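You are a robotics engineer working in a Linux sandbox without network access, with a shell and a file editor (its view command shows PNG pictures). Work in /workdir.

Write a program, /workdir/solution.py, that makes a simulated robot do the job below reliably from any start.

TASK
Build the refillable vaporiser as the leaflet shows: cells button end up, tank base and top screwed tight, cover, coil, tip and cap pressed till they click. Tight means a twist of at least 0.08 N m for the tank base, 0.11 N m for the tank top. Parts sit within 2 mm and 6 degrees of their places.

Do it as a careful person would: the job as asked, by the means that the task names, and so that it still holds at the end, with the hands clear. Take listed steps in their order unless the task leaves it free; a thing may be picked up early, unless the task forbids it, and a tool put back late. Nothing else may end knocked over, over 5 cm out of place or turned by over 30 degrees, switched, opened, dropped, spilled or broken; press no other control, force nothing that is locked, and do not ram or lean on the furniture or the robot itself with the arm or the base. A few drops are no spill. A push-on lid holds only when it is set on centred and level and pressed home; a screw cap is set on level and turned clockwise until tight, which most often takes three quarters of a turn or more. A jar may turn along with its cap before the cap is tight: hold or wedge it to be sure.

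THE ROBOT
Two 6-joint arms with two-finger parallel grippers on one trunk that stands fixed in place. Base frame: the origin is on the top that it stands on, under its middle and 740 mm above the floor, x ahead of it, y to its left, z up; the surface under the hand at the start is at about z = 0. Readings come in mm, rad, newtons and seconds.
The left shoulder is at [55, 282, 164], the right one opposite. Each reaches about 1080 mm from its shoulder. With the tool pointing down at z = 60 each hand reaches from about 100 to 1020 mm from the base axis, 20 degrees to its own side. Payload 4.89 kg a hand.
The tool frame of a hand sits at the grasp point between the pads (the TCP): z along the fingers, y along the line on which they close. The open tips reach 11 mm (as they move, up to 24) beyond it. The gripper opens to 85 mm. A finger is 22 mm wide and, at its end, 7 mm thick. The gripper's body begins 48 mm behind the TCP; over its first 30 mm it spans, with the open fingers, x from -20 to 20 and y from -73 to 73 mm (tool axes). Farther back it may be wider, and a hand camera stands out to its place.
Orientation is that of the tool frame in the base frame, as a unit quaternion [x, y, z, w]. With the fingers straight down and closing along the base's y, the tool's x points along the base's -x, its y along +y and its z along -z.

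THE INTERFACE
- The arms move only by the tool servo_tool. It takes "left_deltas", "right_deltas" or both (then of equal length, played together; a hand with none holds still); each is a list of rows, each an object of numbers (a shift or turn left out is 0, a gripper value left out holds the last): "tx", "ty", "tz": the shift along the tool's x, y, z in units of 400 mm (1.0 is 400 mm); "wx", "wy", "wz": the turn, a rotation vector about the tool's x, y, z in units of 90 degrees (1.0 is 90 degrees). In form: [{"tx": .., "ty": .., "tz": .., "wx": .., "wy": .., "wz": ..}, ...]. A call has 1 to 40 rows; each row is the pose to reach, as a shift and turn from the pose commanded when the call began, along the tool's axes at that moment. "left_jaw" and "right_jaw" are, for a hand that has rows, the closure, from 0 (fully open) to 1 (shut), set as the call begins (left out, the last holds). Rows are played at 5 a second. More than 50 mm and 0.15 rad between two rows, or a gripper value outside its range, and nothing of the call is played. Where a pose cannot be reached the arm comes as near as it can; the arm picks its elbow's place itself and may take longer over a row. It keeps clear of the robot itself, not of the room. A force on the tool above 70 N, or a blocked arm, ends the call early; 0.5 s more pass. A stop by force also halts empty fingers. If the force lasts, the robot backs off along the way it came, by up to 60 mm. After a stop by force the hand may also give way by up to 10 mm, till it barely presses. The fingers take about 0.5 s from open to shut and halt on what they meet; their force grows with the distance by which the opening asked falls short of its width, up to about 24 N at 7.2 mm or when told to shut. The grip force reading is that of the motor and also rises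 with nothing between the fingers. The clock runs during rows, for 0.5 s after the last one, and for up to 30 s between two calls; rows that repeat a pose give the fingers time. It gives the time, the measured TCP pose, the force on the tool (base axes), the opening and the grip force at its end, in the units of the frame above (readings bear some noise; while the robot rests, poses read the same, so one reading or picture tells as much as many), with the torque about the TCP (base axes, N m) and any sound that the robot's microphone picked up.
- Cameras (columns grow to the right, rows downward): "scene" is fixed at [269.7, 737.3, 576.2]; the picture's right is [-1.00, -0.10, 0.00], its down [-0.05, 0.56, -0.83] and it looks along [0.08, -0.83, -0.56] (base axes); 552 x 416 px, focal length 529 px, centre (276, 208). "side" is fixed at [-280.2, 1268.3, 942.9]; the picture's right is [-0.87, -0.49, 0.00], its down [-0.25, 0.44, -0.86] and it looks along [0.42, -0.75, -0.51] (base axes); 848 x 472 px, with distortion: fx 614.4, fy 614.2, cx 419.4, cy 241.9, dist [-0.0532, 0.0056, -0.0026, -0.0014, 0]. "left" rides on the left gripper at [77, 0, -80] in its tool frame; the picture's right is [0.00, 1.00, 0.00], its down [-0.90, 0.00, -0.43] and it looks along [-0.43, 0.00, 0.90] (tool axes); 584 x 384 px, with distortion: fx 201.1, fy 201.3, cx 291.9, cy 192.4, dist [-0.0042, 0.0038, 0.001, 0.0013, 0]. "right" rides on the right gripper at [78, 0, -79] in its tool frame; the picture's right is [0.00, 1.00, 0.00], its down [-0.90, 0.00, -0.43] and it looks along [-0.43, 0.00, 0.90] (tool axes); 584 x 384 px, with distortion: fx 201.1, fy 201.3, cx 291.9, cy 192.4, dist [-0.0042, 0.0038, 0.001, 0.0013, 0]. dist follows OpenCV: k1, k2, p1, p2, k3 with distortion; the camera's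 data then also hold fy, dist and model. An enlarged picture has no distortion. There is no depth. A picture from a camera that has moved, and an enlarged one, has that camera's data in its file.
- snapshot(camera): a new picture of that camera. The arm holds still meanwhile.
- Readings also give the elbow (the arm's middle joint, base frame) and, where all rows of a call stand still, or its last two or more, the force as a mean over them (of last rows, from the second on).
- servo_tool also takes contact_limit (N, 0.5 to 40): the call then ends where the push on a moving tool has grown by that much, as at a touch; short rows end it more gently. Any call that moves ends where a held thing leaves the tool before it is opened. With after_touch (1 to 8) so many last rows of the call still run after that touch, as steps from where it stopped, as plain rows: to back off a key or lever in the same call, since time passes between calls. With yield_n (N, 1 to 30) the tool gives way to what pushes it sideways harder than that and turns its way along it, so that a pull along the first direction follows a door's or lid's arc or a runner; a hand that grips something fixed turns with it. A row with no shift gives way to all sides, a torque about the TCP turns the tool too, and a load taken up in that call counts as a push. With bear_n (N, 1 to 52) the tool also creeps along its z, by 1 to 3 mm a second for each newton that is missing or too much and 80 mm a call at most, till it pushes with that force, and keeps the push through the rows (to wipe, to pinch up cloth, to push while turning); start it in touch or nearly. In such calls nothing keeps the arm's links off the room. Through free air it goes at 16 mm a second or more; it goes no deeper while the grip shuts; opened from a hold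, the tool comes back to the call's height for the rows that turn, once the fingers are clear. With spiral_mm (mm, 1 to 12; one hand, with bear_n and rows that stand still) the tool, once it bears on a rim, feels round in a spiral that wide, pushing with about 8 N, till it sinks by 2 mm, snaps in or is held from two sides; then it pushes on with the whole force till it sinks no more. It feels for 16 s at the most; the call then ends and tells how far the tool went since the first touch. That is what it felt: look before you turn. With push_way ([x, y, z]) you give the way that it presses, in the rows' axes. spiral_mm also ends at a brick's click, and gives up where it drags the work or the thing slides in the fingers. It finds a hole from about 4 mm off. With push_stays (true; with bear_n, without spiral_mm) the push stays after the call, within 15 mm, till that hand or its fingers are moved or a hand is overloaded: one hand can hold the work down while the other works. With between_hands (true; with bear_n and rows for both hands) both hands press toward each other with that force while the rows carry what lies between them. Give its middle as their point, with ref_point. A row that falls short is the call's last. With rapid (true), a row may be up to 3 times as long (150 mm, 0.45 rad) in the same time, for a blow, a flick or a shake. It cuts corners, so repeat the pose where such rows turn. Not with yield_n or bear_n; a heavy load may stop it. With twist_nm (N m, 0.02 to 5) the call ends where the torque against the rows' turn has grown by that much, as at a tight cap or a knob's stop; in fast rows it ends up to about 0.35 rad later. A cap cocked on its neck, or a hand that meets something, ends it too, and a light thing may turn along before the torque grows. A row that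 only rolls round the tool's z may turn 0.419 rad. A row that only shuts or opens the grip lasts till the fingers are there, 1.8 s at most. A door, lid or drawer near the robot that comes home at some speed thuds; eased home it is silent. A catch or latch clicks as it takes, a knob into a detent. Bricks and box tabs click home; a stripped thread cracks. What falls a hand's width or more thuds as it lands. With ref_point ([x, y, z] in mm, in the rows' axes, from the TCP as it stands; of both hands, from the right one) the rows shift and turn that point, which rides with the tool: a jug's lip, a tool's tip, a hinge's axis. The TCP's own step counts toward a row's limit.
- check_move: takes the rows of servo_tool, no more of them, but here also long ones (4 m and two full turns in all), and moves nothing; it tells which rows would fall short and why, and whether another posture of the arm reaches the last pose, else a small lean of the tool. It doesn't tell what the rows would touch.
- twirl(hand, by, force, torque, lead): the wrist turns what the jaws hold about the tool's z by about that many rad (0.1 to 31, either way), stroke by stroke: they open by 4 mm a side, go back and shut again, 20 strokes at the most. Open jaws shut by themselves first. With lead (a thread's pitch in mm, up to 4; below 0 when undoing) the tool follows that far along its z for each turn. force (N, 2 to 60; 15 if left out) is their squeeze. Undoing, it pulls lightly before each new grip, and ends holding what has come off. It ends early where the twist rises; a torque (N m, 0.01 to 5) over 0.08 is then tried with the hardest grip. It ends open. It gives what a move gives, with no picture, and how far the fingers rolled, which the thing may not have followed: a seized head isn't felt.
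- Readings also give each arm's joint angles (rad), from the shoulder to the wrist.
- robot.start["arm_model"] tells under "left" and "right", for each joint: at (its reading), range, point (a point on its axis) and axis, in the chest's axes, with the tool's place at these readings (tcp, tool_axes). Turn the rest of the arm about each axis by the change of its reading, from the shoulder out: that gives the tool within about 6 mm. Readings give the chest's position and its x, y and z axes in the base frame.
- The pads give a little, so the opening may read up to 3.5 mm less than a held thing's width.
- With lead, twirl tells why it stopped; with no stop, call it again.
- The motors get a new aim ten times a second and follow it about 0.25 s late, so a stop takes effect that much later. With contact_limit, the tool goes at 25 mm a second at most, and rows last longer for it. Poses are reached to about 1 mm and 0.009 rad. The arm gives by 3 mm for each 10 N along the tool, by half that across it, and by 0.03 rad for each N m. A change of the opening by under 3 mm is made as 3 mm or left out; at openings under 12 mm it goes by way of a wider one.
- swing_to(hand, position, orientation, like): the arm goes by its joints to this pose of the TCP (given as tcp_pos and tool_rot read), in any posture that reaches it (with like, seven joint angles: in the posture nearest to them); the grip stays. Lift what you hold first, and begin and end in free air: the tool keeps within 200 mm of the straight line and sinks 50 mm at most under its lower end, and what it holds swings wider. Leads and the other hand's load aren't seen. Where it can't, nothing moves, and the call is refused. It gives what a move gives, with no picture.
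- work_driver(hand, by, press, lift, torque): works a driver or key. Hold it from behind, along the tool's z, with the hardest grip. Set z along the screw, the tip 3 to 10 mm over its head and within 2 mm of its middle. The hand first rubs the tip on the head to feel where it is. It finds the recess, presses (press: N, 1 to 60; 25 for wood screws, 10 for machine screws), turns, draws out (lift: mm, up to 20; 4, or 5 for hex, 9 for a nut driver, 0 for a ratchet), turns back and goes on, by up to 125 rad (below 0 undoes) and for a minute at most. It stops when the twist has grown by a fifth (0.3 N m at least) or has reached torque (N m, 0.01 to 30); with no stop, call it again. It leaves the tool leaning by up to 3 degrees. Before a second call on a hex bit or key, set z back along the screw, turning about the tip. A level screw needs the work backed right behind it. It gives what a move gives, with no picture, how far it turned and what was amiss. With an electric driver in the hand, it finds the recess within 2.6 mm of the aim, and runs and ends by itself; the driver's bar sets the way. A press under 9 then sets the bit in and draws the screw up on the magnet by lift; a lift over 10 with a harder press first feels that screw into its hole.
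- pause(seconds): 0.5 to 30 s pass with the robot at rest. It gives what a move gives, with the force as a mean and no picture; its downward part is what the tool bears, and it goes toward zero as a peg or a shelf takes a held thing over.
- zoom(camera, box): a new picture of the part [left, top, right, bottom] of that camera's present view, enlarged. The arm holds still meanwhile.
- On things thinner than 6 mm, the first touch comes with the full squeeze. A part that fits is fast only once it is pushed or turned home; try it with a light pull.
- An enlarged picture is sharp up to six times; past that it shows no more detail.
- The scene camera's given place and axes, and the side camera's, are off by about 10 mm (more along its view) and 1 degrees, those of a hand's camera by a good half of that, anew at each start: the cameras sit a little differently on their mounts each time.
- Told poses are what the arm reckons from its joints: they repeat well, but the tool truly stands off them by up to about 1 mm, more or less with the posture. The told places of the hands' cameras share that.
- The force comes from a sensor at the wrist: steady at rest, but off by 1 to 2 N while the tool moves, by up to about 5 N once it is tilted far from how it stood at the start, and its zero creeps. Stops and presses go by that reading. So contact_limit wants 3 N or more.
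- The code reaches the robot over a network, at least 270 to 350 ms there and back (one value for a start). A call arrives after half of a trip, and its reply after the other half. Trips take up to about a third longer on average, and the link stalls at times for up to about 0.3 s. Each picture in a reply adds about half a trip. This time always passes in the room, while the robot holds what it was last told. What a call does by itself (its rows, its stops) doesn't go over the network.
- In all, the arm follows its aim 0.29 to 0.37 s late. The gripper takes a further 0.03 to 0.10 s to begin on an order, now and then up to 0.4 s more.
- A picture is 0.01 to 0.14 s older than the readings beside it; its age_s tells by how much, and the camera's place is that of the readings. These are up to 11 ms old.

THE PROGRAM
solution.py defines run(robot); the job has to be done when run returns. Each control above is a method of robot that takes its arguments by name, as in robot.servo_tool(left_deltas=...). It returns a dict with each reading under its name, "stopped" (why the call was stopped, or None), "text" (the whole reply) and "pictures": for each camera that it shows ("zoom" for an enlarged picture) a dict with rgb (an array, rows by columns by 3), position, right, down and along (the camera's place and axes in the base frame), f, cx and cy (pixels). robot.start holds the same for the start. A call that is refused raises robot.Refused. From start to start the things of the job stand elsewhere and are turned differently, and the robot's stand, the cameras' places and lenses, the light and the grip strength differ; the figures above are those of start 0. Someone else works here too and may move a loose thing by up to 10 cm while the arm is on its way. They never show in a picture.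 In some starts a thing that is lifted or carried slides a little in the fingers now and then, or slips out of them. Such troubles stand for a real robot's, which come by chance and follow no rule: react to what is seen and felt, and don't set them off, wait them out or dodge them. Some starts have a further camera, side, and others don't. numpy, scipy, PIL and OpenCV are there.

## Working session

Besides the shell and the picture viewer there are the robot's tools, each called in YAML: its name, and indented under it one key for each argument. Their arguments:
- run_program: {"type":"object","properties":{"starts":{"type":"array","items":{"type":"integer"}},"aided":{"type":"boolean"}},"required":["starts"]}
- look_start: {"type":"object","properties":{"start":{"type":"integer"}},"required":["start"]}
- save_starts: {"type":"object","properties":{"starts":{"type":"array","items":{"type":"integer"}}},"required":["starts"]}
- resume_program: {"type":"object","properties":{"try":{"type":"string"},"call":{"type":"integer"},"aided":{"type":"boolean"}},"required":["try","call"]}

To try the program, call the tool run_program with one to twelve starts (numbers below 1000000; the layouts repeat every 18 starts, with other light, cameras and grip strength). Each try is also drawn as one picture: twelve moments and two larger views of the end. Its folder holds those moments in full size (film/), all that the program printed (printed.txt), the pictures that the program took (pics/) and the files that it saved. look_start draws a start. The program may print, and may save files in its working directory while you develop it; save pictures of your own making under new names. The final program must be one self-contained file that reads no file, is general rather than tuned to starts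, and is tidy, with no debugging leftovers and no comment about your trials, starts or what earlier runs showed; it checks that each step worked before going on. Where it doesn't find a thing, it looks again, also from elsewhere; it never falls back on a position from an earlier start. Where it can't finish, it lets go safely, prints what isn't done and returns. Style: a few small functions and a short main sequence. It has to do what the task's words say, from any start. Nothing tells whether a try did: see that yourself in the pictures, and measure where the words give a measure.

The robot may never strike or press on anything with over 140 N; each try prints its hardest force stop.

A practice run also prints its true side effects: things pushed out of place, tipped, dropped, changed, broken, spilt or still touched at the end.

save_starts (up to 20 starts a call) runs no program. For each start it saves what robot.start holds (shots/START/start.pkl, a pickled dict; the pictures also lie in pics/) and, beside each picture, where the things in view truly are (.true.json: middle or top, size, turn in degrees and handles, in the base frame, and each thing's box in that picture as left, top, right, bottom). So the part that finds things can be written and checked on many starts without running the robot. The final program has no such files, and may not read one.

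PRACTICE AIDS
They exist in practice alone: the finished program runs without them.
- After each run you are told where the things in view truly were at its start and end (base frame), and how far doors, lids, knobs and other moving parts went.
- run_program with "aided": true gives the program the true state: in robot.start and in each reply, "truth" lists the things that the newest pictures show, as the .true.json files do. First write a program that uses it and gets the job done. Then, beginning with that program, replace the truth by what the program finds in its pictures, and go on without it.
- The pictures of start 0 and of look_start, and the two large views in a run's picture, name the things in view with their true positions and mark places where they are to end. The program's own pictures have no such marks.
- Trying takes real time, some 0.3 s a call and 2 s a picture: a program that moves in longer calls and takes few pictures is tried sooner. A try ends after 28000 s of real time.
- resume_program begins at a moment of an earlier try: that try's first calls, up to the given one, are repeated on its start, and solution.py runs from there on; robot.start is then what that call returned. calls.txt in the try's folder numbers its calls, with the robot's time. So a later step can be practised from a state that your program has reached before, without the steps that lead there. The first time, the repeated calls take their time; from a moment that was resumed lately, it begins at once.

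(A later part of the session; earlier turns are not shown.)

```bash
cd /workdir && cat src/50_motion.py src/60_planning.py
```

```text
# -------------------------------------------------------------------- motion

GIVE = 0.3      # mm by which the arm gives along the tool for each newton
BOARD_SLOPE = 0.51
PARKED = vec(1.6, -0.05, 0.6, 3.1, np.pi / 2, 0)      # stretched upward, out of the other arm's way
ASIDE = vec(0, -0.35, 1.0, 0.65, np.pi / 2, 0)
WARINESS = 24   # how far the hand stays from its own arm, unless the arm refuses that too
MOST_STEPS = 30


class Bench:
    """What the arms have to keep clear of."""

    def __init__(self, parts):
        self.front_edge, self.back_wall, self.right_wall = -60.0, 630.0, -530.0
        self.rows = np.arange(-800.0, 1000.0, 4.0)
        self.board_edge = np.full(len(self.rows), 380.0)     # for each row, where a leaning leaflet begins
        self.clutter = np.zeros((0, 3))
        self.level = 80.0       # till the bench is charted, anything may stand this high anywhere
        self.parts = parts      # the body, and the parts that are still loose
        self.tint = None        # of the bench top in the hand's pictures
        self.surveys = 0
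        self.in_doubt = False   # whether all of this should be looked at anew
        self.tree = None

    def rebuild(self, without=()):
        clouds = [carry(part.place, part.skin) for part in self.parts if part.place is not None and part not in without]
        self.tree = cKDTree(np.vstack([self.clutter, vec(0, 0, 0)] + clouds))

    def holds(self, spots):
        x, y = spots[..., 0], spots[..., 1]
        back = np.minimum(self.back_wall, np.interp(y, self.rows, self.board_edge))
        return (x > self.front_edge) & (x < back - 6) & (y > self.right_wall)

    def gap(self, spheres):
        """For each row of spheres, the least gap to the room and to the things on the bench, up to 40 mm."""
        x, y, z, r = np.moveaxis(spheres, -1, 0)
        gap = np.minimum(y - self.right_wall, self.back_wall - x)
        edge = ndimage.minimum_filter1d(self.board_edge, 3)
        for aside in (0, -15, 15, -40, 40, -70, 70):
            ahead = np.interp(y + aside, self.rows, edge) - x
            board = np.maximum(0.89 * ahead + 0.45 * z, z - 270)
            gap = np.minimum(gap, np.hypot(np.maximum(board, 0), aside) + np.minimum(board, 0) * (aside == 0))
        low = z - r < 220
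        gap[low] = np.minimum(gap[low], self.tree.query(spheres[low][:, :3], distance_upper_bound=120)[0])
        return np.minimum((gap - r).min(-1), 40)


class Hand:
    """An arm with its gripper and camera."""

    def __init__(self, robot, name, bench):
        self.robot, self.name, self.bench, self.side = robot, name, bench, 1 if name == "left" else -1
        self.mount, self.other = NOMINAL_MOUNT, None
        self.grasp = None                   # how it holds a part, while it does
        self.clicked = self.tuned = False
        self.wariness = WARINESS
        self.lens = robot.start["pictures"][name]
        self.read(robot.start)
        self.aim = self.tool                # the pose last commanded, from which rows count

    def read(self, reply):
        self.tool = pose(reply[self.name + "_tcp_pos"], Rotation.from_quat(reply[self.name + "_tool_rot"]).as_matrix())
        self.force, self.torque = (vec(*reply[self.name + key]) for key in ("_contact_force", "_torque"))
        self.opening, self.grip_force = reply[self.name + "_gripper_width"], reply[self.name + "_gripper_force"]
        self.joints = joints_for(self.tool, self.side, limited=False)
        self.clicked |= bool(re.search("heard.*(snap|click)", reply["text"]))
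        self.wariness += 10 * ("robot's body" in reply["text"])

    def rows(self, poses):
        steps = [inv(self.aim) @ T for T in poses]
        return [dict(zip(("tx", "ty", "tz", "wx", "wy", "wz"),
                         np.r_[S[:3, 3] / 400, rotation_vector(S[:3, :3]) / (np.pi / 2)].tolist())) for S in steps]

    def servo(self, poses, opening=None, **options):
        """Plays the poses, one a row. Returns the last reply."""
        if opening is not None:
            options[self.name + "_jaw"] = float(np.clip(1 - opening / 85, 0, 1))
        for first in range(0, len(poses), 40):
            batch = poses[first:first + 40]
            reply = self.robot.servo_tool(**{self.name + "_deltas": self.rows(batch)}, **options)
            self.read(reply)
            if reply["stopped"]:
                self.aim = self.tool
                break
            if "bear_n" in options:
                push = np.clip(self.force[2], 0, options["bear_n"])
                self.aim = self.tool @ pose((min(push / 3, 1) + GIVE * push) * Z)
                break
            off = norm(self.tool[:3, 3] - batch[-1][:3, 3])
            self.aim = between(batch[-1], self.tool, off / 3.5 + 1e-9)[0] if off < 2.5 else self.tool
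        return reply

    def line(self, goal, step=30, **options):
        return self.servo(between(self.aim, goal, step) + [goal], **options)

    def rise(self, height):
        self.line(shifted(self.tool, height * Z), 15)

    def relax(self):
        self.line(self.tool)

    def roll(self, angle, step, **options):
        """Turns about the axis of what it holds, else about its own; clockwise from above where the angle is positive."""
        count = int(abs(angle) / step) + 1
        turns = [angle * min(k / count, 1) for k in range(1, count + 3)]
        pivot, axis = (0 * Z, Z) if self.grasp is None else (self.grasp.hold[:3, 3], -self.grasp.hold[:3, 2])
        return self.servo([self.aim @ turned(np.eye(4), by * axis, pivot) for by in turns], **options)

    def jaws(self, opening):
        return self.servo([self.aim] * 2, opening)

    def pause(self, seconds=0.5):
        self.read(self.robot.pause(seconds=seconds))

    def zoom(self, corner, share):
        """An enlarged picture of a share of the camera's view, from a corner given in shares too."""
        box = np.r_[corner, corner + share] * np.tile(np.shape(self.lens["rgb"])[1::-1], 2)
        return View(self.robot.zoom(camera=self.name, box=box.tolist())["pictures"]["zoom"], self)

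    def picture(self, points, margin):
        """An enlarged picture that holds the points, with a margin."""
        seen = carry(inv(self.tool @ self.mount), points)
        pixels = np.vstack([self.lens["f"] * (seen[:, :2] + side * margin) / np.maximum(seen[:, 2:], 1) for side in (-1, 1)])
        shares = (pixels + (self.lens["cx"], self.lens["cy"])) / np.shape(self.lens["rgb"])[1::-1]
        share = np.clip(np.ptp(shares, axis=0).max(), 1 / 6, 1)
        return self.zoom(np.clip((shares.min(0) + shares.max(0) - share) / 2, 0, 1 - share), share)

    def spheres(self):
        arm, tools = arm_spheres(self.joints, self.side)
        hand = np.vstack([hand_spheres(self.opening), pad_spheres(self.opening)])
        return np.hstack([arm, spheres_at(tools, hand)])[0]

    def gaps(self, joints, opening, load=None, touching=False):
        """For rows of joint angles, the least gap to anything. Pads and load may be touching the bench top."""
        arm, tools = arm_spheres(joints, self.side)
        hand, tips = spheres_at(tools, hand_spheres(opening)), pad_spheres(opening)
        if load is not None:
            tips = np.vstack([tips, np.c_[load, np.full(len(load), 2.0)]])
        tips = spheres_at(tools, tips)
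        moving = np.hstack([arm[:, 4:] + (0, 0, 0, 4), hand])
        everything = np.hstack([moving, tips])
        lowest = moving if touching else everything
        fixed = np.vstack([MAST, self.other.spheres()]) + (0, 0, 0, 6)
        return np.min([self.bench.gap(everything), (lowest[..., 2] - lowest[..., 3]).min(1) + 5 - self.bench.level,
                       gap_between(np.hstack([arm[:, 1:3], moving, tips[:, ::7]]), fixed),
                       gap_between(np.hstack([arm[:, 22:], hand, tips[:, ::7]]), arm[:, :10]) - self.wariness,
                       gap_between(hand[:, :1], arm[:, 14:25])], 0)

    def room(self, poses, opening, load=None):
        """The least gap at each of the tool's poses; far below zero where the arm doesn't reach."""
        joints = [joints_for(T, self.side) for T in poses]
        reached = np.array([j is not None for j in joints])
        gaps = np.full(len(poses), -999.0)
        if reached.any():
            gaps[reached] = self.gaps(vec(*[j for j in joints if j is not None]), opening, load, touching=True)
        return gaps

    def load(self):
        return np.zeros((0, 3)) if self.grasp is None else self.grasp.part.outposts(self.grasp.hold)

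    def route(self, goal, opening):
        """Joint angles that lead to the goal through free air, or None."""
        def gaps(way):
            return self.gaps(way, opening, self.load())

        def lifted(joints, height):
            tool = arm_spheres(joints, self.side)[1][0]
            low = carry(tool, np.vstack([pad_spheres(opening)[:, :3], self.load()]))[:, 2].min()
            higher = joints_for(shifted(tool, max(height - low, 0) * Z), self.side)
            return joints if higher is None else higher

        def rated(stops):
            stops = [self.joints, *stops, goal]
            way = np.vstack([np.linspace(a, b, int(abs(b - a).max() / 0.025) + 2)[1:] for a, b in zip(stops, stops[1:])])
            gain = 0.4 * np.arange(len(way))
            needed = np.minimum(np.clip(min(first, last), 3, 12), np.minimum(first + gain, last + gain[::-1])) - 1.5
            if (gaps(way[::6]) < needed[::6]).any() or ((found := gaps(way)) < needed).any():
                return np.inf, way
            return len(way) + np.maximum(25 - found, 0).sum(), way
        first, last = gaps(vec(self.joints, goal))
        near = norm((arm_spheres(goal, self.side)[1][0] - self.tool)[:2, 3]) < 115
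        headroom = max(95, self.bench.parts[0].height + 15)
        chance = np.random.default_rng(0)
        plain = [[]] * int(near) + [[lifted(self.joints, z), lifted(goal, z)] for z in headroom + vec(0, 40, 90, 160)]
        detours = ([lifted(self.joints, z), np.clip((self.joints + goal) / 2 + chance.normal(0, .4, 6), JOINT_LOW, JOINT_HIGH),
                    lifted(goal, z)] for z in chance.uniform(headroom, 330, 300))
        for ways in (plain, itertools.islice(detours, 30), detours) if last >= -4 else ():
            cost, way = min(map(rated, ways), key=lambda pair: pair[0])
            if cost < np.inf:
                return way
        return None

    def swing(self, joints, opening=None):
        """Goes through free air to the joint angles, setting the jaws on the way."""
        self.bench.rebuild()
        way = None if joints is None else self.route(joints, max(self.opening, opening or 0))
        if way is None:
            raise Setback(f"the {self.name} arm finds no free way")
        dense, poses = arm_spheres(way, self.side)[1], [self.aim]
        for k, (T, after) in enumerate(zip(dense, dense[1:])):
            step = inv(poses[-1]) @ after
            longest = 25 if k < 4 or k > len(dense) - 6 else 45
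            if norm(step[:3, 3]) > longest or norm(rotation_vector(step[:3, :3])) > 0.135:
                poses += between(poses[-1], T, 48, 0.145)
        reply = self.servo(poses[1:] + between(poses[-1], dense[-1], 48, 0.145) + [dense[-1]], opening)
        if reply["stopped"] or norm(self.tool[:3, 3] - dense[-1][:3, 3]) > 6:
            raise Setback(f"the {self.name} arm fell short: {reply['stopped']}")

    def travel(self, goal, opening=None):
        self.swing(joints_for(goal, self.side), opening)

    def viewpoint(self, point, axes, distance, slant=0.0):
        """The tool's pose for a look at a point, along a line that slants from the tool's z toward the fingers."""
        return pose(point - axes @ (self.mount[:3, 3] + distance * turn(-slant * Y) @ Z), axes)


# ------------------------------------------------------------------ planning

PITCHES = vec(-70, -55, -40, -20, 0, 20, 35) * DEG
LEEWAY = 12         # by how much the jaws open wider than a part


@dataclass
class Grasp:
    """A way to take a part."""
    part: Part
    tool: np.ndarray            # the tool's pose where it takes the part
    width: float
    pitch: float = 0            # of the tool, where it sets the part down
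    gain: float = 0             # by how much the part stands more upright then
    for_building: bool = False
    hold: np.ndarray = None     # the part's pose in the tool's frame
    bias: np.ndarray = None     # from the hold as the camera makes it out to the true one

    def __post_init__(self):
        self.hold = inv(self.tool) @ self.part.place
        self.opening = self.width + LEEWAY


def raised_over(T, opening, height):
    """The tool's pose, raised till the pads clear a height."""
    return shifted(T, max(height + 18 - carry(T, pad_spheres(opening)[:, :3])[:, 2].min(), 20) * Z)


def room_to_descend(hand, poses, opening, height, load=None):
    """For each of the tool's poses, the least gap on the way down to it from over a height."""
    ways = [(T, (T + (above := raised_over(T, opening, height))) / 2, above) for T in poses]
    return hand.room([T for way in ways for T in way], opening, load).reshape(-1, 3).min(1)


def handiness(hand, poses, gaps):
    """Rates poses by their room, and a little by how near they are to the arm's posture."""
    moves = [abs(joints_for(T, hand.side, limited=False) - hand.joints).max() for T in poses]
    return np.minimum(gaps, 18) + 0.1 * gaps - vec(*moves)


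def upright_grasp(hand, part, least):
    """The best way to take a part as it is built in, or None."""
    poses = [part.place @ pose(part.gripped_at(), heading(yaw)) for yaw in circle(24 if part.round else 2)]
    poses = [T for T in poses if T[2, 2] < -.9 and abs(T[2, 1]) < .1]
    if poses:
        gaps = room_to_descend(hand, poses, part.width + LEEWAY, part.top())
        if gaps.max() >= least:
            best = poses[np.argmax(handiness(hand, poses, gaps) - 99 * (gaps < least))]
            return Grasp(part, best, part.width, for_building=True)
    return None


def sides(part):
    """The headings and widths at which the jaws can close on a part as it rests."""
    axes, widths = part.place[:3, :3].T, np.ptp(part.skin, axis=0)
    faces = [(yaw_of(axes[k]) + np.pi / 2 + half, widths[k]) for k in range(2 * part.round, 3) for half in circle(2)
             if abs(axes[k, 2]) < .1 and widths[k] < 70]
    flanks = circle(16) if abs(axes[2, 2]) > .99 else yaw_of(axes[2]) + circle(2)
    return faces + [(yaw, widths[0]) for yaw in flanks if part.round]


def firmest_hold(part, width, taken, left):
    """The pose in the fingers at which the pads cover most of a part's girth, and yet stay off the bench
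    where it is taken and where it is left. These two are the tool's axes there."""
    axes, tip = taken.T @ part.place[:3, :3], fingertip(width)
    girth = part.girth() @ axes.T
    places = vec(*itertools.product(range(-30, 31), [0], range(-35, 35))) + tip * Z - axes @ part.middle
    points = places[:, None] + girth
    covered = ramp(np.minimum(10.5 - abs(points[..., 0]), tip - points[..., 2]), 0, 2.5) * (points[..., 2] > tip - 25)
    corners = vec((-8, 0, tip - 4), (8, 0, tip - 4))
    heights = np.min([(corners @ R[2]).min() - 3 - places @ R[2] - (part.skin @ (R[2] @ axes)).min() for R in (taken, left)], 0)
    lever = norm(places + axes @ part.middle - (tip - 6) * Z, axis=1)
    firmness = np.minimum(covered.sum(1), 14) + 0.5 * np.minimum(heights, 3) - 0.1 * lever - 99 * (heights < .8)
    hold = pose(places[firmness.argmax()], axes)
    free = gap_between(hand_spheres(width)[:4], np.c_[part.outposts(hold), np.zeros(40)]) > 0
    return hold if free and heights[firmness.argmax()] >= .8 and covered[firmness.argmax()].sum() > .3 * min(len(girth), 12) else None


def shifting_grasps(hand, part, least):
    """Ways to take a part and set it down as upright as can be, best first."""
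    options = []
    for (yaw, width), pitch in itertools.product(sides(part), PITCHES):
        ahead, aside, up = turn(-yaw * Z) @ part.place[:3, 2]
        lean = np.arctan2(ahead, up) if abs(aside) < .5 else 2.0
        goals = {lean} if abs(aside) > .5 else {lean, 0} if abs(lean) < 2.5 else {lean, np.pi / 2, -np.pi / 2}
        for goal in goals:
            last = pitch + (lean - goal + np.pi) % (2 * np.pi) - np.pi
            if PITCHES[0] - .02 < last < PITCHES[-1] + .02:
                options.append((yaw, width, pitch, last, abs(lean) - abs(goal)))
    found = []
    for yaw, width, pitch, last, gain in options:
        if (hold := firmest_hold(part, width, heading(yaw, pitch), heading(yaw, last))) is not None:
            T = part.place @ inv(hold)
            if (gap := room_to_descend(hand, [T], width + LEEWAY, part.top())[0]) >= least:
                found.append((min(gap, 12) + 30 * gain - 6 * max(abs(pitch), abs(last)), Grasp(part, T, width, last, gain)))
    return [grasp for _, grasp in sorted(found, key=lambda pair: -pair[0])]


def free_spots(bench, part):
    """Places in the middle of the bench with room round them, best first."""
    spots, body = grid(20), bench.parts[0]
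    room = np.minimum(bench.tree.query(spots + 5 * Z)[0], distance_to([body], spots) - 40 * (part is not body))
    handy = (bench.holds(spots + 90 * X) & (spots[..., 0] > 130) & (abs(spots[..., 1] - 20) < 290)
             & (norm(spots, axis=2) > 190) & (norm(spots - SHOULDER * (1, -1, 0), axis=2) > 320))
    merit = np.minimum(room, 75 + part.size) - 0.08 * norm(spots - (300, 60, 0), axis=2) - 999 * ~handy
    merit += 15 * (merit == ndimage.maximum_filter(merit, 3))
    return spots.reshape(-1, 3)[np.argsort(-merit, None)[:40]]


def leads_on(hand, part, place, least):
    """Whether the work could go on with the part at this place."""
    if part is hand.bench.parts[0]:
        return workable(hand, place, least)
    moved = copy.copy(part)
    moved.place = place
    if place[2, 2] > .9:
        return upright_grasp(hand, moved, least) is not None
    return any(grasp.gain > .3 for grasp in shifting_grasps(hand, moved, least))


def landing(hand, grasp):
    """The tool's pose in which to set a part down on a free spot, or None."""
    part, hold = grasp.part, grasp.hold
    for least, spot in itertools.product((10, 4), free_spots(hand.bench, part)):
        poses = [part.resting(spot, heading(yaw, grasp.pitch) @ hold[:3, :3]) @ inv(hold) for yaw in circle(16)]
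        gaps = room_to_descend(hand, poses, grasp.opening, 2 * part.size, part.outposts(hold))
        for k in np.argsort(-handiness(hand, poses, gaps)):
            if gaps[k] >= least and leads_on(hand, part, poses[k] @ hold, least):
                return poses[k]
    return None


def choose_grasp(hand, part):
    """The way to take a part: for building it in if there is room, else for shifting it first."""
    hand.bench.rebuild([part])
    for least in (4, 1, -3):
        if part is not hand.bench.parts[0] and (grasp := upright_grasp(hand, part, least)):
            return grasp
        for grasp in shifting_grasps(hand, part, least)[:6]:
            if landing(hand, grasp) is not None:
                return grasp
    part.place = None
    raise Setback(f"there is no way to take the {part.name}")


def seat_poses(body_place, part, yaws):
    return [body_place @ pose(part.seat + part.gripped_at(), heading(yaw)) for yaw in yaws]


def seat_room(hand, poses):
    """For poses of the tool at a seat, the least gap there and where the camera looks down on that seat."""
    lookouts = [hand.viewpoint(T[:3, 3], T[:3, :3], LOOKING_DISTANCE) for T in poses]
    return np.minimum(hand.room(poses, 45), hand.room(lookouts, 45))


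def free_roll(hand, T):
    """The range of turns about its own z, from this pose, through which the tool is free."""
    turns = np.arange(-60, 61) * 0.1
    joints = joints_for(T, hand.side, limited=False) - hand.side * turns[:, None] * np.eye(6)[5]
    blocked = turns[(abs(joints[:, 5]) > JOINT_HIGH[5] - .1) | (hand.gaps(joints, 45, touching=True) < 6)]
    return blocked[blocked < 0].max(initial=-6) + .1, blocked[blocked > 0].min(initial=6) - .1


def workable(hand, body_place, least):
    """Whether the hand can build all the remaining parts into a body that stands there."""
    for part in hand.bench.parts[1:]:
        poses = seat_poses(body_place, part, circle(part.headings))
        free = [T for T, gap in zip(poses, seat_room(hand, poses)) if gap >= least]
        if not any(not part.twist or np.ptp(free_roll(hand, T)) > 2 for T in free):
            return False
    return True


def seat_pose(hand, body, part):
    """The tool's best pose for bringing a part to its seat; for a screw, at the start of a long free turn."""
    hand.bench.rebuild([body, part])
    poses = seat_poses(body.place, part, circle(part.headings))
    gaps = seat_room(hand, poses)
    merit = handiness(hand, poses, gaps)
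    for k in np.flatnonzero((gaps > 6) & (part.twist > 0)):
        merit[k] += 8 * min(free_roll(hand, poses[k])[1], 4)
    return poses[merit.argmax()]


def lookouts(hand, point, wanted_yaw):
    """Two poses from which to measure what lies at a point: as straight from above as there is room for, and from aslant."""
    ways = vec(*itertools.product(wanted_yaw + circle(24), vec(0, -25, 20, -45, 35) * DEG, (0, .25, .5)))
    poses = [hand.viewpoint(point, heading(yaw, pitch), LOOKING_DISTANCE, slant) for yaw, pitch, slant in ways]
    rays = unit(vec(*[(T @ hand.mount)[:3, 3] for T in poses]) - point)
    sightlines = np.dstack([point + rays[:, None] * np.linspace(45, 180, 8)[:, None], np.full((len(rays), 8), 8.0)])
    unseen = np.minimum(hand.bench.gap(sightlines), gap_between(sightlines, np.vstack([MAST, hand.other.spheres()]))) < 0
    gaps = hand.room(poses, LOOKING_OPENING)
    merit = np.minimum(gaps, 14) - 999 * (gaps < 4) - 60 * unseen - 10 * abs(ways[:, 1])
    first = np.argmax(merit - 60 * np.arccos(rays[:, 2]) + 4 * np.cos(ways[:, 0] - wanted_yaw))
    apart = np.arccos(np.clip(rays @ rays[first], -1, 1))
    second = np.argmax(merit - 60 * abs(apart - .5) - 20 * np.arccos(rays[:, 2]) + 6 * np.cos(ways[:, 0] - ways[first, 0]))
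    if gaps[first] < 4:
        raise Setback(f"the {hand.name} hand finds no place to look from")
    return poses[first], poses[second]
```

```bash
cd /workdir && cat src/70_looking.py src/80_skills.py src/90_main.py
```

```text
# ------------------------------------------------------------- looking about

STATIONS = [(330, 370, -60, -10), (400, 240, -90, 0), (260, 150, -90, -20), (200, -10, 0, -20), (350, -210, 50, -20),
            (400, -220, -175, 0), (310, -70, -175, -20)]        # x, y, yaw and pitch of the tool over the bench
SEARCH_ORDER = ("body", "first cell", "second cell", "seal ring", "air ring", "dust cap", "coil", "drip tip", "cover",
                "tank top", "tank base", "tube")                # the most striking first


def survey(hand):
    """Pictures of the whole bench, each time from a little elsewhere."""
    chance, views = np.random.default_rng(hand.bench.surveys), []
    for x, y, yaw, pitch in STATIONS + chance.uniform(-1, 1, (len(STATIONS), 4)) * (35, 35, 25, 0) * (hand.bench.surveys > 0):
        try:
            hand.travel(pose((x, y, 250), heading(yaw * DEG, pitch * DEG)), 85)
        except Setback:
            continue
        views += [hand.zoom(vec(*corner), .5) for corner in itertools.product((0, .5), repeat=2)]
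    hand.bench.surveys += 1
    if len(views) < 12:
        raise Setback("too little of the bench can be seen")
    return views


def tune_camera(hand, views, ring):
    """Calibrates the hand's camera on a ring, which it looks at from all round."""
    hand.bench.tint = table_tint(views)
    chart_room(hand.bench, views)
    spots = likely_spots(hand.bench, views, ring, ring.colour)[:4]
    if not len(spots):
        raise Setback(f"the {ring.name} is not to be seen")
    spot = max(spots, key=lambda spot: sum(identify([view], ring, [spot], 20)[0][1] for view in views))
    spot, chosen, close = carry(calibrate(hand, views, ring, spot)[0], ring.middle), [], []
    for pitch, slant, distance in ((0, 0, LOOKING_DISTANCE), (0, .5, LOOKING_DISTANCE), (0, 0, 320), (.35, .45, 230)):
        poses = [hand.viewpoint(spot, heading(yaw, pitch), distance, slant) for yaw in circle(18)]
        free = [T for T, gap in zip(poses, hand.room(poses, 85)) if gap > 15]
        chosen += free[len(chosen) // 3::len(free) // 3 + 1][:3]
    for T in sorted(chosen, key=lambda T: joints_for(T, hand.side)[5]):
        hand.travel(T)
        close.append(hand.picture(spot[None], 50))
    if calibrate(hand, views + close, ring, spot)[1] < 7:
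        raise Setback("the pictures don't agree on how the camera sits")
    hand.tuned = True
    return close


def find_parts(hand):
    """Looks the whole bench over for the body and the loose parts, and charts everything else."""
    bench = hand.bench
    loose = sorted((part for part in bench.parts if not part.laid), key=lambda part: SEARCH_ORDER.index(part.name))
    bench.level = max(80, bench.parts[0].height + 10)
    views = survey(hand)
    close = [] if hand.tuned else tune_camera(hand, views, next(part for part in loose if part.colour == "orange"))
    chart_room(bench, views)
    for part in bench.parts:
        part.place = None
    for part in loose:
        signs = {"red": 3, "dark": 3} if part is bench.parts[0] else {part.colour: 16}
        spots = np.vstack([likely_spots(bench, views, part, colour)[:count] for colour, count in signs.items()])
        T, rating = identify(views, part, spots, 8 + part.size / 2)[0]
        part.place = T if rating > .06 else None
    chart_clutter(bench, views + close)
    bench.level, bench.in_doubt, bench.parts[0].measured = 0, False, False


def measure(views, part, point):
    """The pose of a part that close views show near a point, or None."""
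    found = [(0.015, None)]
    for T, rating in identify(views, part, [point], 13)[:5]:
        if rating > .05:
            free_turn = .1 * (not part.round or T[2, 2] ** 2 < .99)
            fitted, borne = fit(views, part, T, vec(3, 3, 1.5, 0, 0, free_turn))
            found.append((borne ** 2 * rating, shifted(fitted, (T - fitted)[2, 3] * Z)))
    return max(found, key=lambda pair: pair[0])[1]


def inspect(hand, part, yaw):
    """Measures from close by where a part is and how it rests."""
    hand.bench.rebuild([part])
    point, views = carry(part.place, part.middle), []
    for T in lookouts(hand, carry(part.place, part.middle * (1 + (part.height > 70))), yaw):
        hand.travel(T, LOOKING_OPENING)
        views.append(hand.picture(point[None], part.size + 14))
    part.place = measure(views, part, point)
    if part.place is None:
        part.mistaken.append(point)
        raise Setback(f"the {part.name} is not where it was seen")


def still_there(hand, part):
    """Whether a new picture shows a part where it was measured."""
    view = hand.picture(part.outposts(part.place), 12)
    is_body = part is hand.bench.parts[0]
    T, rating = search([view], part, part.place, 8, by_colour=not is_body, axes=view.camera[:3, :2].T)
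    return rating > (.35 if is_body else .05) and norm((T - part.place)[:3, 3]) < 3


def sight_seat(hand, body, part):
    """Measures the body's top from over a part's seat. Returns the tool's pose at that seat."""
    seat = seat_pose(hand, body, part)
    top = carry(body.place, vec(*part.seat[:2], body.height))
    hand.travel(hand.viewpoint(top, seat[:3, :3], LOOKING_DISTANCE), None if hand.grasp else LOOKING_OPENING)
    view = hand.picture(carry(body.place, vec((-30, 0, 70), (STACK, 0, body.height))), 25)
    T = search([view], body, body.place, 5, .06, by_colour=False)[0]
    T = fit([view], body, T, vec(3, 3, 0, 0, 0, .05), lowest=55)[0]
    T, borne = fit([view], body, T, vec(2, 2, 0, 0, 0, .002), lowest=body.height - 22)
    if borne < .45:
        body.place = None
        raise Setback("the body is not where it was")
    seat, body.place = T @ inv(body.place) @ seat, T
    return seat


def sight_hold(hand, part, hold):
    """How a part near the given pose in the tool's frame seems to sit there. It can only have sunk and swung."""
    T, hinge, pivot = hand.tool @ hold, hand.tool[:3, 1], carry(inv(hold), (fingertip(hand.opening) - 6) * Z)
    view = hand.picture(part.outposts(T), 10)
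    poses = np.array([shifted(turned(T, swing * hinge, carry(T, pivot)), -drop * Z)
                      for drop in np.arange(-2, 10, .5) for swing in np.linspace(-.15, .15, 9)])
    sunk = poses[Sight(view, part, T).rate_edges(poses, 1).argmax()]
    frame = pose(axes=turn((yaw_of(hinge) - np.pi / 2) * Z))
    near, far = (fit([view], part, guess, vec(.1, 1, 1.5, 0, .02, 0), frame, pivot=pivot) for guess in (T, sunk))
    return inv(hand.tool) @ (far[0] if far[1] > 1.25 * near[1] else near[0])


# ------------------------------------------------------------------ handling

def holding(hand, width):
    return hand.grip_force > .8 and width - 7 < hand.opening < width + 2.5


def take(hand, grasp):
    part = grasp.part
    above = raised_over(grasp.tool, grasp.opening, part.top())
    hand.travel(above, grasp.opening)
    in_place = still_there(hand, part)
    if in_place:
        hand.line(grasp.tool, 6, contact_limit=5)
        in_place = still_there(hand, part)
    hold, part.place = inv(hand.tool) @ part.place, None
    if not in_place:
        raise Setback(f"the {part.name} has moved")
    if norm((hold - grasp.hold)[:3, 3]) > 3:
        raise Setback(f"the fingers met something on their way to the {part.name}")
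    seeming = sight_hold(hand, part, hold)
    hand.jaws(grasp.width - part.squeeze)
    if not holding(hand, grasp.width):
        hand.jaws(grasp.opening)
        raise Setback(f"the fingers missed the {part.name}")
    grasp.bias = inv(seeming) @ hold
    grasp.hold = shifted(hold, (grasp.hold - hold)[1, 3] * Y)
    hand.grasp = grasp
    hand.line(above, 10)
    if not holding(hand, grasp.width):
        raise Setback(f"the {part.name} has slipped out")


def check_hold(hand):
    """Takes up how the held part has slid in the fingers, and returns by how much."""
    grasp = hand.grasp
    if not holding(hand, grasp.width):
        raise Setback(f"the {grasp.part.name} has slipped out")
    hold = sight_hold(hand, grasp.part, grasp.hold @ inv(grasp.bias)) @ grasp.bias
    hold = shifted(hold, (grasp.hold - hold)[1, 3] * Y)
    slide = norm(grasp.part.outposts(hold) - grasp.part.outposts(grasp.hold), axis=1).max()
    if slide > 1.2:
        grasp.hold = hold
    return slide


def let_go(hand):
    hand.jaws(hand.grasp.opening)
    hand.grasp = None


def put_down(hand):
    """Sets the held part on a free spot of the bench."""
    grasp, part = hand.grasp, hand.grasp.part
    hand.bench.rebuild()
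    if (goal := landing(hand, grasp)) is None:
        raise Setback(f"there is no room to set the {part.name} down")
    hand.travel(shifted(goal, 30 * Z))
    check_hold(hand)
    goal = shifted(goal, -part.outposts(goal @ grasp.hold)[:, 2].min() * Z)
    if not hand.line(shifted(goal, 7 * Z), 4, contact_limit=4)["stopped"]:
        hand.line(shifted(goal, -6 * Z), 1, contact_limit=3)
    T = hand.tool @ grasp.hold
    part.place = part.resting(carry(T, part.middle), T[:3, :3])
    let_go(hand)
    hand.line(raised_over(hand.tool, grasp.opening, part.top()), 10)


def slip_in(hand, part, goal, offsets):
    """Lowers the held part toward its seat, at one offset after the other till it enters."""
    def excess():
        return hand.tool[2, 3] - goal[2, 3]
    for offset in offsets:
        aside = goal @ pose((*offset, 0))
        hand.line(shifted(aside, excess() * Z))
        if not hand.line(shifted(aside, -3.5 * Z), 2.5, contact_limit=4)["stopped"]:
            return False
        if excess() > 2:
            hand.servo([hand.aim] * 8, bear_n=6)
            hand.relax()
        if not holding(hand, part.width):
            return False
        if excess() < part.slack:
            return True
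        hand.rise(3)
    return False


def lay(hand, body, part, seat):
    """Brings the held part onto its seat."""
    ring = [(np.cos(a), np.sin(a)) for a in circle(6)]
    headroom = (body.height - part.seat[2] + 14) * Z
    for offsets in (vec((0, 0), *ring) * 1.1, vec((0, 0), *ring)[:, ::-1] * 2):
        hand.travel(shifted(seat, headroom))
        if not still_there(hand, body):
            body.measured = False
            raise Setback("the body has moved")
        if check_hold(hand) > 4:
            raise Setback(f"the {part.name} has slid in the fingers")
        hold = hand.grasp.hold
        axes = seat[:3, :3] @ turn(np.cross(Z, hold[:3, 2]))
        hand.clicked = False
        if slip_in(hand, part, pose(carry(body.place, part.seat) - axes @ hold[:3, 3], axes), offsets):
            part.laid = True
            return
        hand.line(shifted(seat, headroom), 10)
        seat = sight_seat(hand, body, part)
    raise Setback(f"the {part.name} doesn't go onto its seat")


def tamp(hand, body, part):
    """Presses a part home with the fingertips, till it clicks if it is one that does."""
    home = pose(carry(body.place, part.seat + (part.height + fingertip(part.tamp)) * Z), hand.aim[:3, :3])
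    hand.line(shifted(home, (part.slack + 8) * Z), 15)
    hand.jaws(part.tamp)
    for aside in (0, 1.2, -1.2):
        hand.line(shifted(home, (part.slack + 6) * Z) @ pose(aside * Y))
        part.laid = bool(hand.line(shifted(home, -4 * Z) @ pose(aside * Y), 2, contact_limit=4)["stopped"])
        for force in ((12, 20, 30, 40, 50) if part.clicks else (7,)) * part.laid:
            hand.servo([hand.aim] * 8, bear_n=force)
            if hand.clicked:
                break
        hand.relax()
        is_home = hand.tool[2, 3] - home[2, 3] < 2 and (hand.clicked or not part.clicks)
        if is_home or not part.laid:
            break
        hand.rise(4)
    hand.rise(35)
    if not (is_home and part.laid):
        raise Setback(f"the {part.name} is not {'home' if part.laid else 'on its seat'}")


def grip_again(hand, part):
    hand.jaws(part.width - part.squeeze)
    if not holding(hand, part.width):
        hand.jaws(part.width + LEEWAY)
        part.laid = False
        raise Setback(f"the {part.name} is not on its seat")


def tighten(hand, part):
    """Turns on in small steps, bearing down so that the body stays. Returns whether the twist was reached."""
    hand.pause()
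    idle = hand.torque[2]
    grip_again(hand, part)
    for step in range(12):
        hand.roll(.07, .1, bear_n=13 + step)
        if tight := hand.torque[2] - idle > part.twist:
            break
    hand.relax()
    hand.jaws(part.width + LEEWAY)
    return tight


def screw(hand, body, part):
    """Screws a part down, stroke by stroke, and tightens it."""
    hand.bench.rebuild([body, part])
    for _ in range(18):
        back, ahead = free_roll(hand, hand.tool)
        if hand.grasp is None:
            hand.roll(back, .4)
            ahead -= back
            grip_again(hand, part)
        firm = hand.roll(ahead, .2 if hand.grasp is None else .14, bear_n=9, twist_nm=.07)["stopped"]
        hand.relax()
        hand.jaws(part.width + LEEWAY)
        if hand.grasp is not None:
            hand.line(hand.tool @ hand.grasp.hold @ pose(part.gripped_at(), hand.grasp.hold[:3, :3].T))
            hand.grasp = None
        if firm:
            back, ahead = free_roll(hand, hand.tool)
            hand.roll(min(max(ahead - 1, back), 0), .4)
            if tighten(hand, part):
                break
    else:
        raise Setback(f"the {part.name} doesn't get tight")
    excess = hand.tool[2, 3] - (part.seat + part.gripped_at())[2]
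    hand.line(raised_over(hand.tool, hand.opening, part.seat[2] + part.height), 10)
    if excess > 2:
        raise Setback(f"the {part.name} binds before it is down")


def fasten(hand, body, part):
    """Makes a part fast that lies on its seat, and counts it to the body from then on."""
    if hand.grasp is None:
        seat = sight_seat(hand, body, part)
        hand.travel(raised_over(seat, part.width + LEEWAY, part.seat[2] + part.height + part.slack), part.width + LEEWAY)
        if part.twist:
            hand.line(shifted(seat, Z), 4, contact_limit=4)
    elif not part.twist:
        let_go(hand)
    if part.twist:
        screw(hand, body, part)
    else:
        tamp(hand, body, part)
    body.absorb(part)
    hand.bench.parts.remove(part)
    body.measured = not part.twist


# ------------------------------------------------------------- the sequence

def fetch(hand, part):
    """Takes a part. Returns whether it is held as it is built in; if not, it has been set down in a better way."""
    inspect(hand, part, yaw_of(-choose_grasp(hand, part).tool[:3, 0]))
    grasp = choose_grasp(hand, part)
    take(hand, grasp)
    if not grasp.for_building:
        put_down(hand)
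    return grasp.for_building


def make_room(hand):
    """Lifts both hands, and stretches the other arm upward."""
    for each in (hand, hand.other):
        each.line(shifted(each.tool, max(360 - each.tool[2, 3], 0) * Z))
    hand.bench.rebuild()
    if hand.other.route(PARKED, 85) is None:
        hand.swing(ASIDE)
    hand.other.swing(PARKED)


def advance(hand, body, part):
    """Takes the next step toward having a part built in."""
    hand.bench.rebuild([body])
    if abs(hand.other.joints - PARKED).max() > .3:
        make_room(hand)
    elif hand.bench.in_doubt or body.place is None or part.place is None and not part.laid:
        find_parts(hand)
    elif not body.measured:
        inspect(hand, body, yaw_of(body.place[:3, 0]))
        body.measured = True
    elif part.laid:
        fasten(hand, body, part)
    elif not workable(hand, body.place, 0 if body.height > 77 else 4):
        body.measured = False
        fetch(hand, body)
    else:
        seat = sight_seat(hand, body, part)
        if fetch(hand, part):
            lay(hand, body, part, seat)
            fasten(hand, body, part)


def recover(hand):
    """Gets the hand empty and clear of the work."""
    if hand.grasp is not None and (hand.grasp.part.laid or not holding(hand, hand.grasp.width)):
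        let_go(hand)
    if hand.tool[2, 3] < 220 and joints_for(shifted(hand.tool, 40 * Z), hand.side) is not None:
        hand.rise(40)
    if hand.grasp is not None:
        put_down(hand)


def build_in(hand, body, part):
    """Works at a part till it is in and fast. Returns whether it is."""
    hand.wariness, troubled, last_setback = WARINESS, False, None
    for _ in range(MOST_STEPS):
        try:
            if troubled:
                recover(hand)
            troubled = False
            advance(hand, body, part)
        except (Setback, hand.robot.Refused) as setback:
            print(f"Setback: {setback}")
            hand.bench.in_doubt |= str(setback) == last_setback
            troubled, last_setback = True, str(setback)
        if part not in hand.bench.parts:
            return True
    return False


def withdraw(hand):
    """Leaves the work; what the hand can't take anywhere else, it sets down on the spot."""
    try:
        recover(hand)
    except (Setback, hand.robot.Refused):
        if hand.grasp is not None:
            hand.line(shifted(hand.tool, -hand.tool[2, 3] * Z), 4, contact_limit=4)
            let_go(hand)
            hand.rise(60)


def run(robot):
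    body, *parts = make_kit()
    bench = Bench([body, *parts])
    hand, other = Hand(robot, "left", bench), Hand(robot, "right", bench)
    hand.other, other.other = other, hand
    for part in parts:
        if not build_in(hand, body, part):
            break
    withdraw(hand)
    left = [part.name for part in parts if part in bench.parts]
    print("Not done: " + ", ".join(left) if left else "The vaporiser is built.")
```

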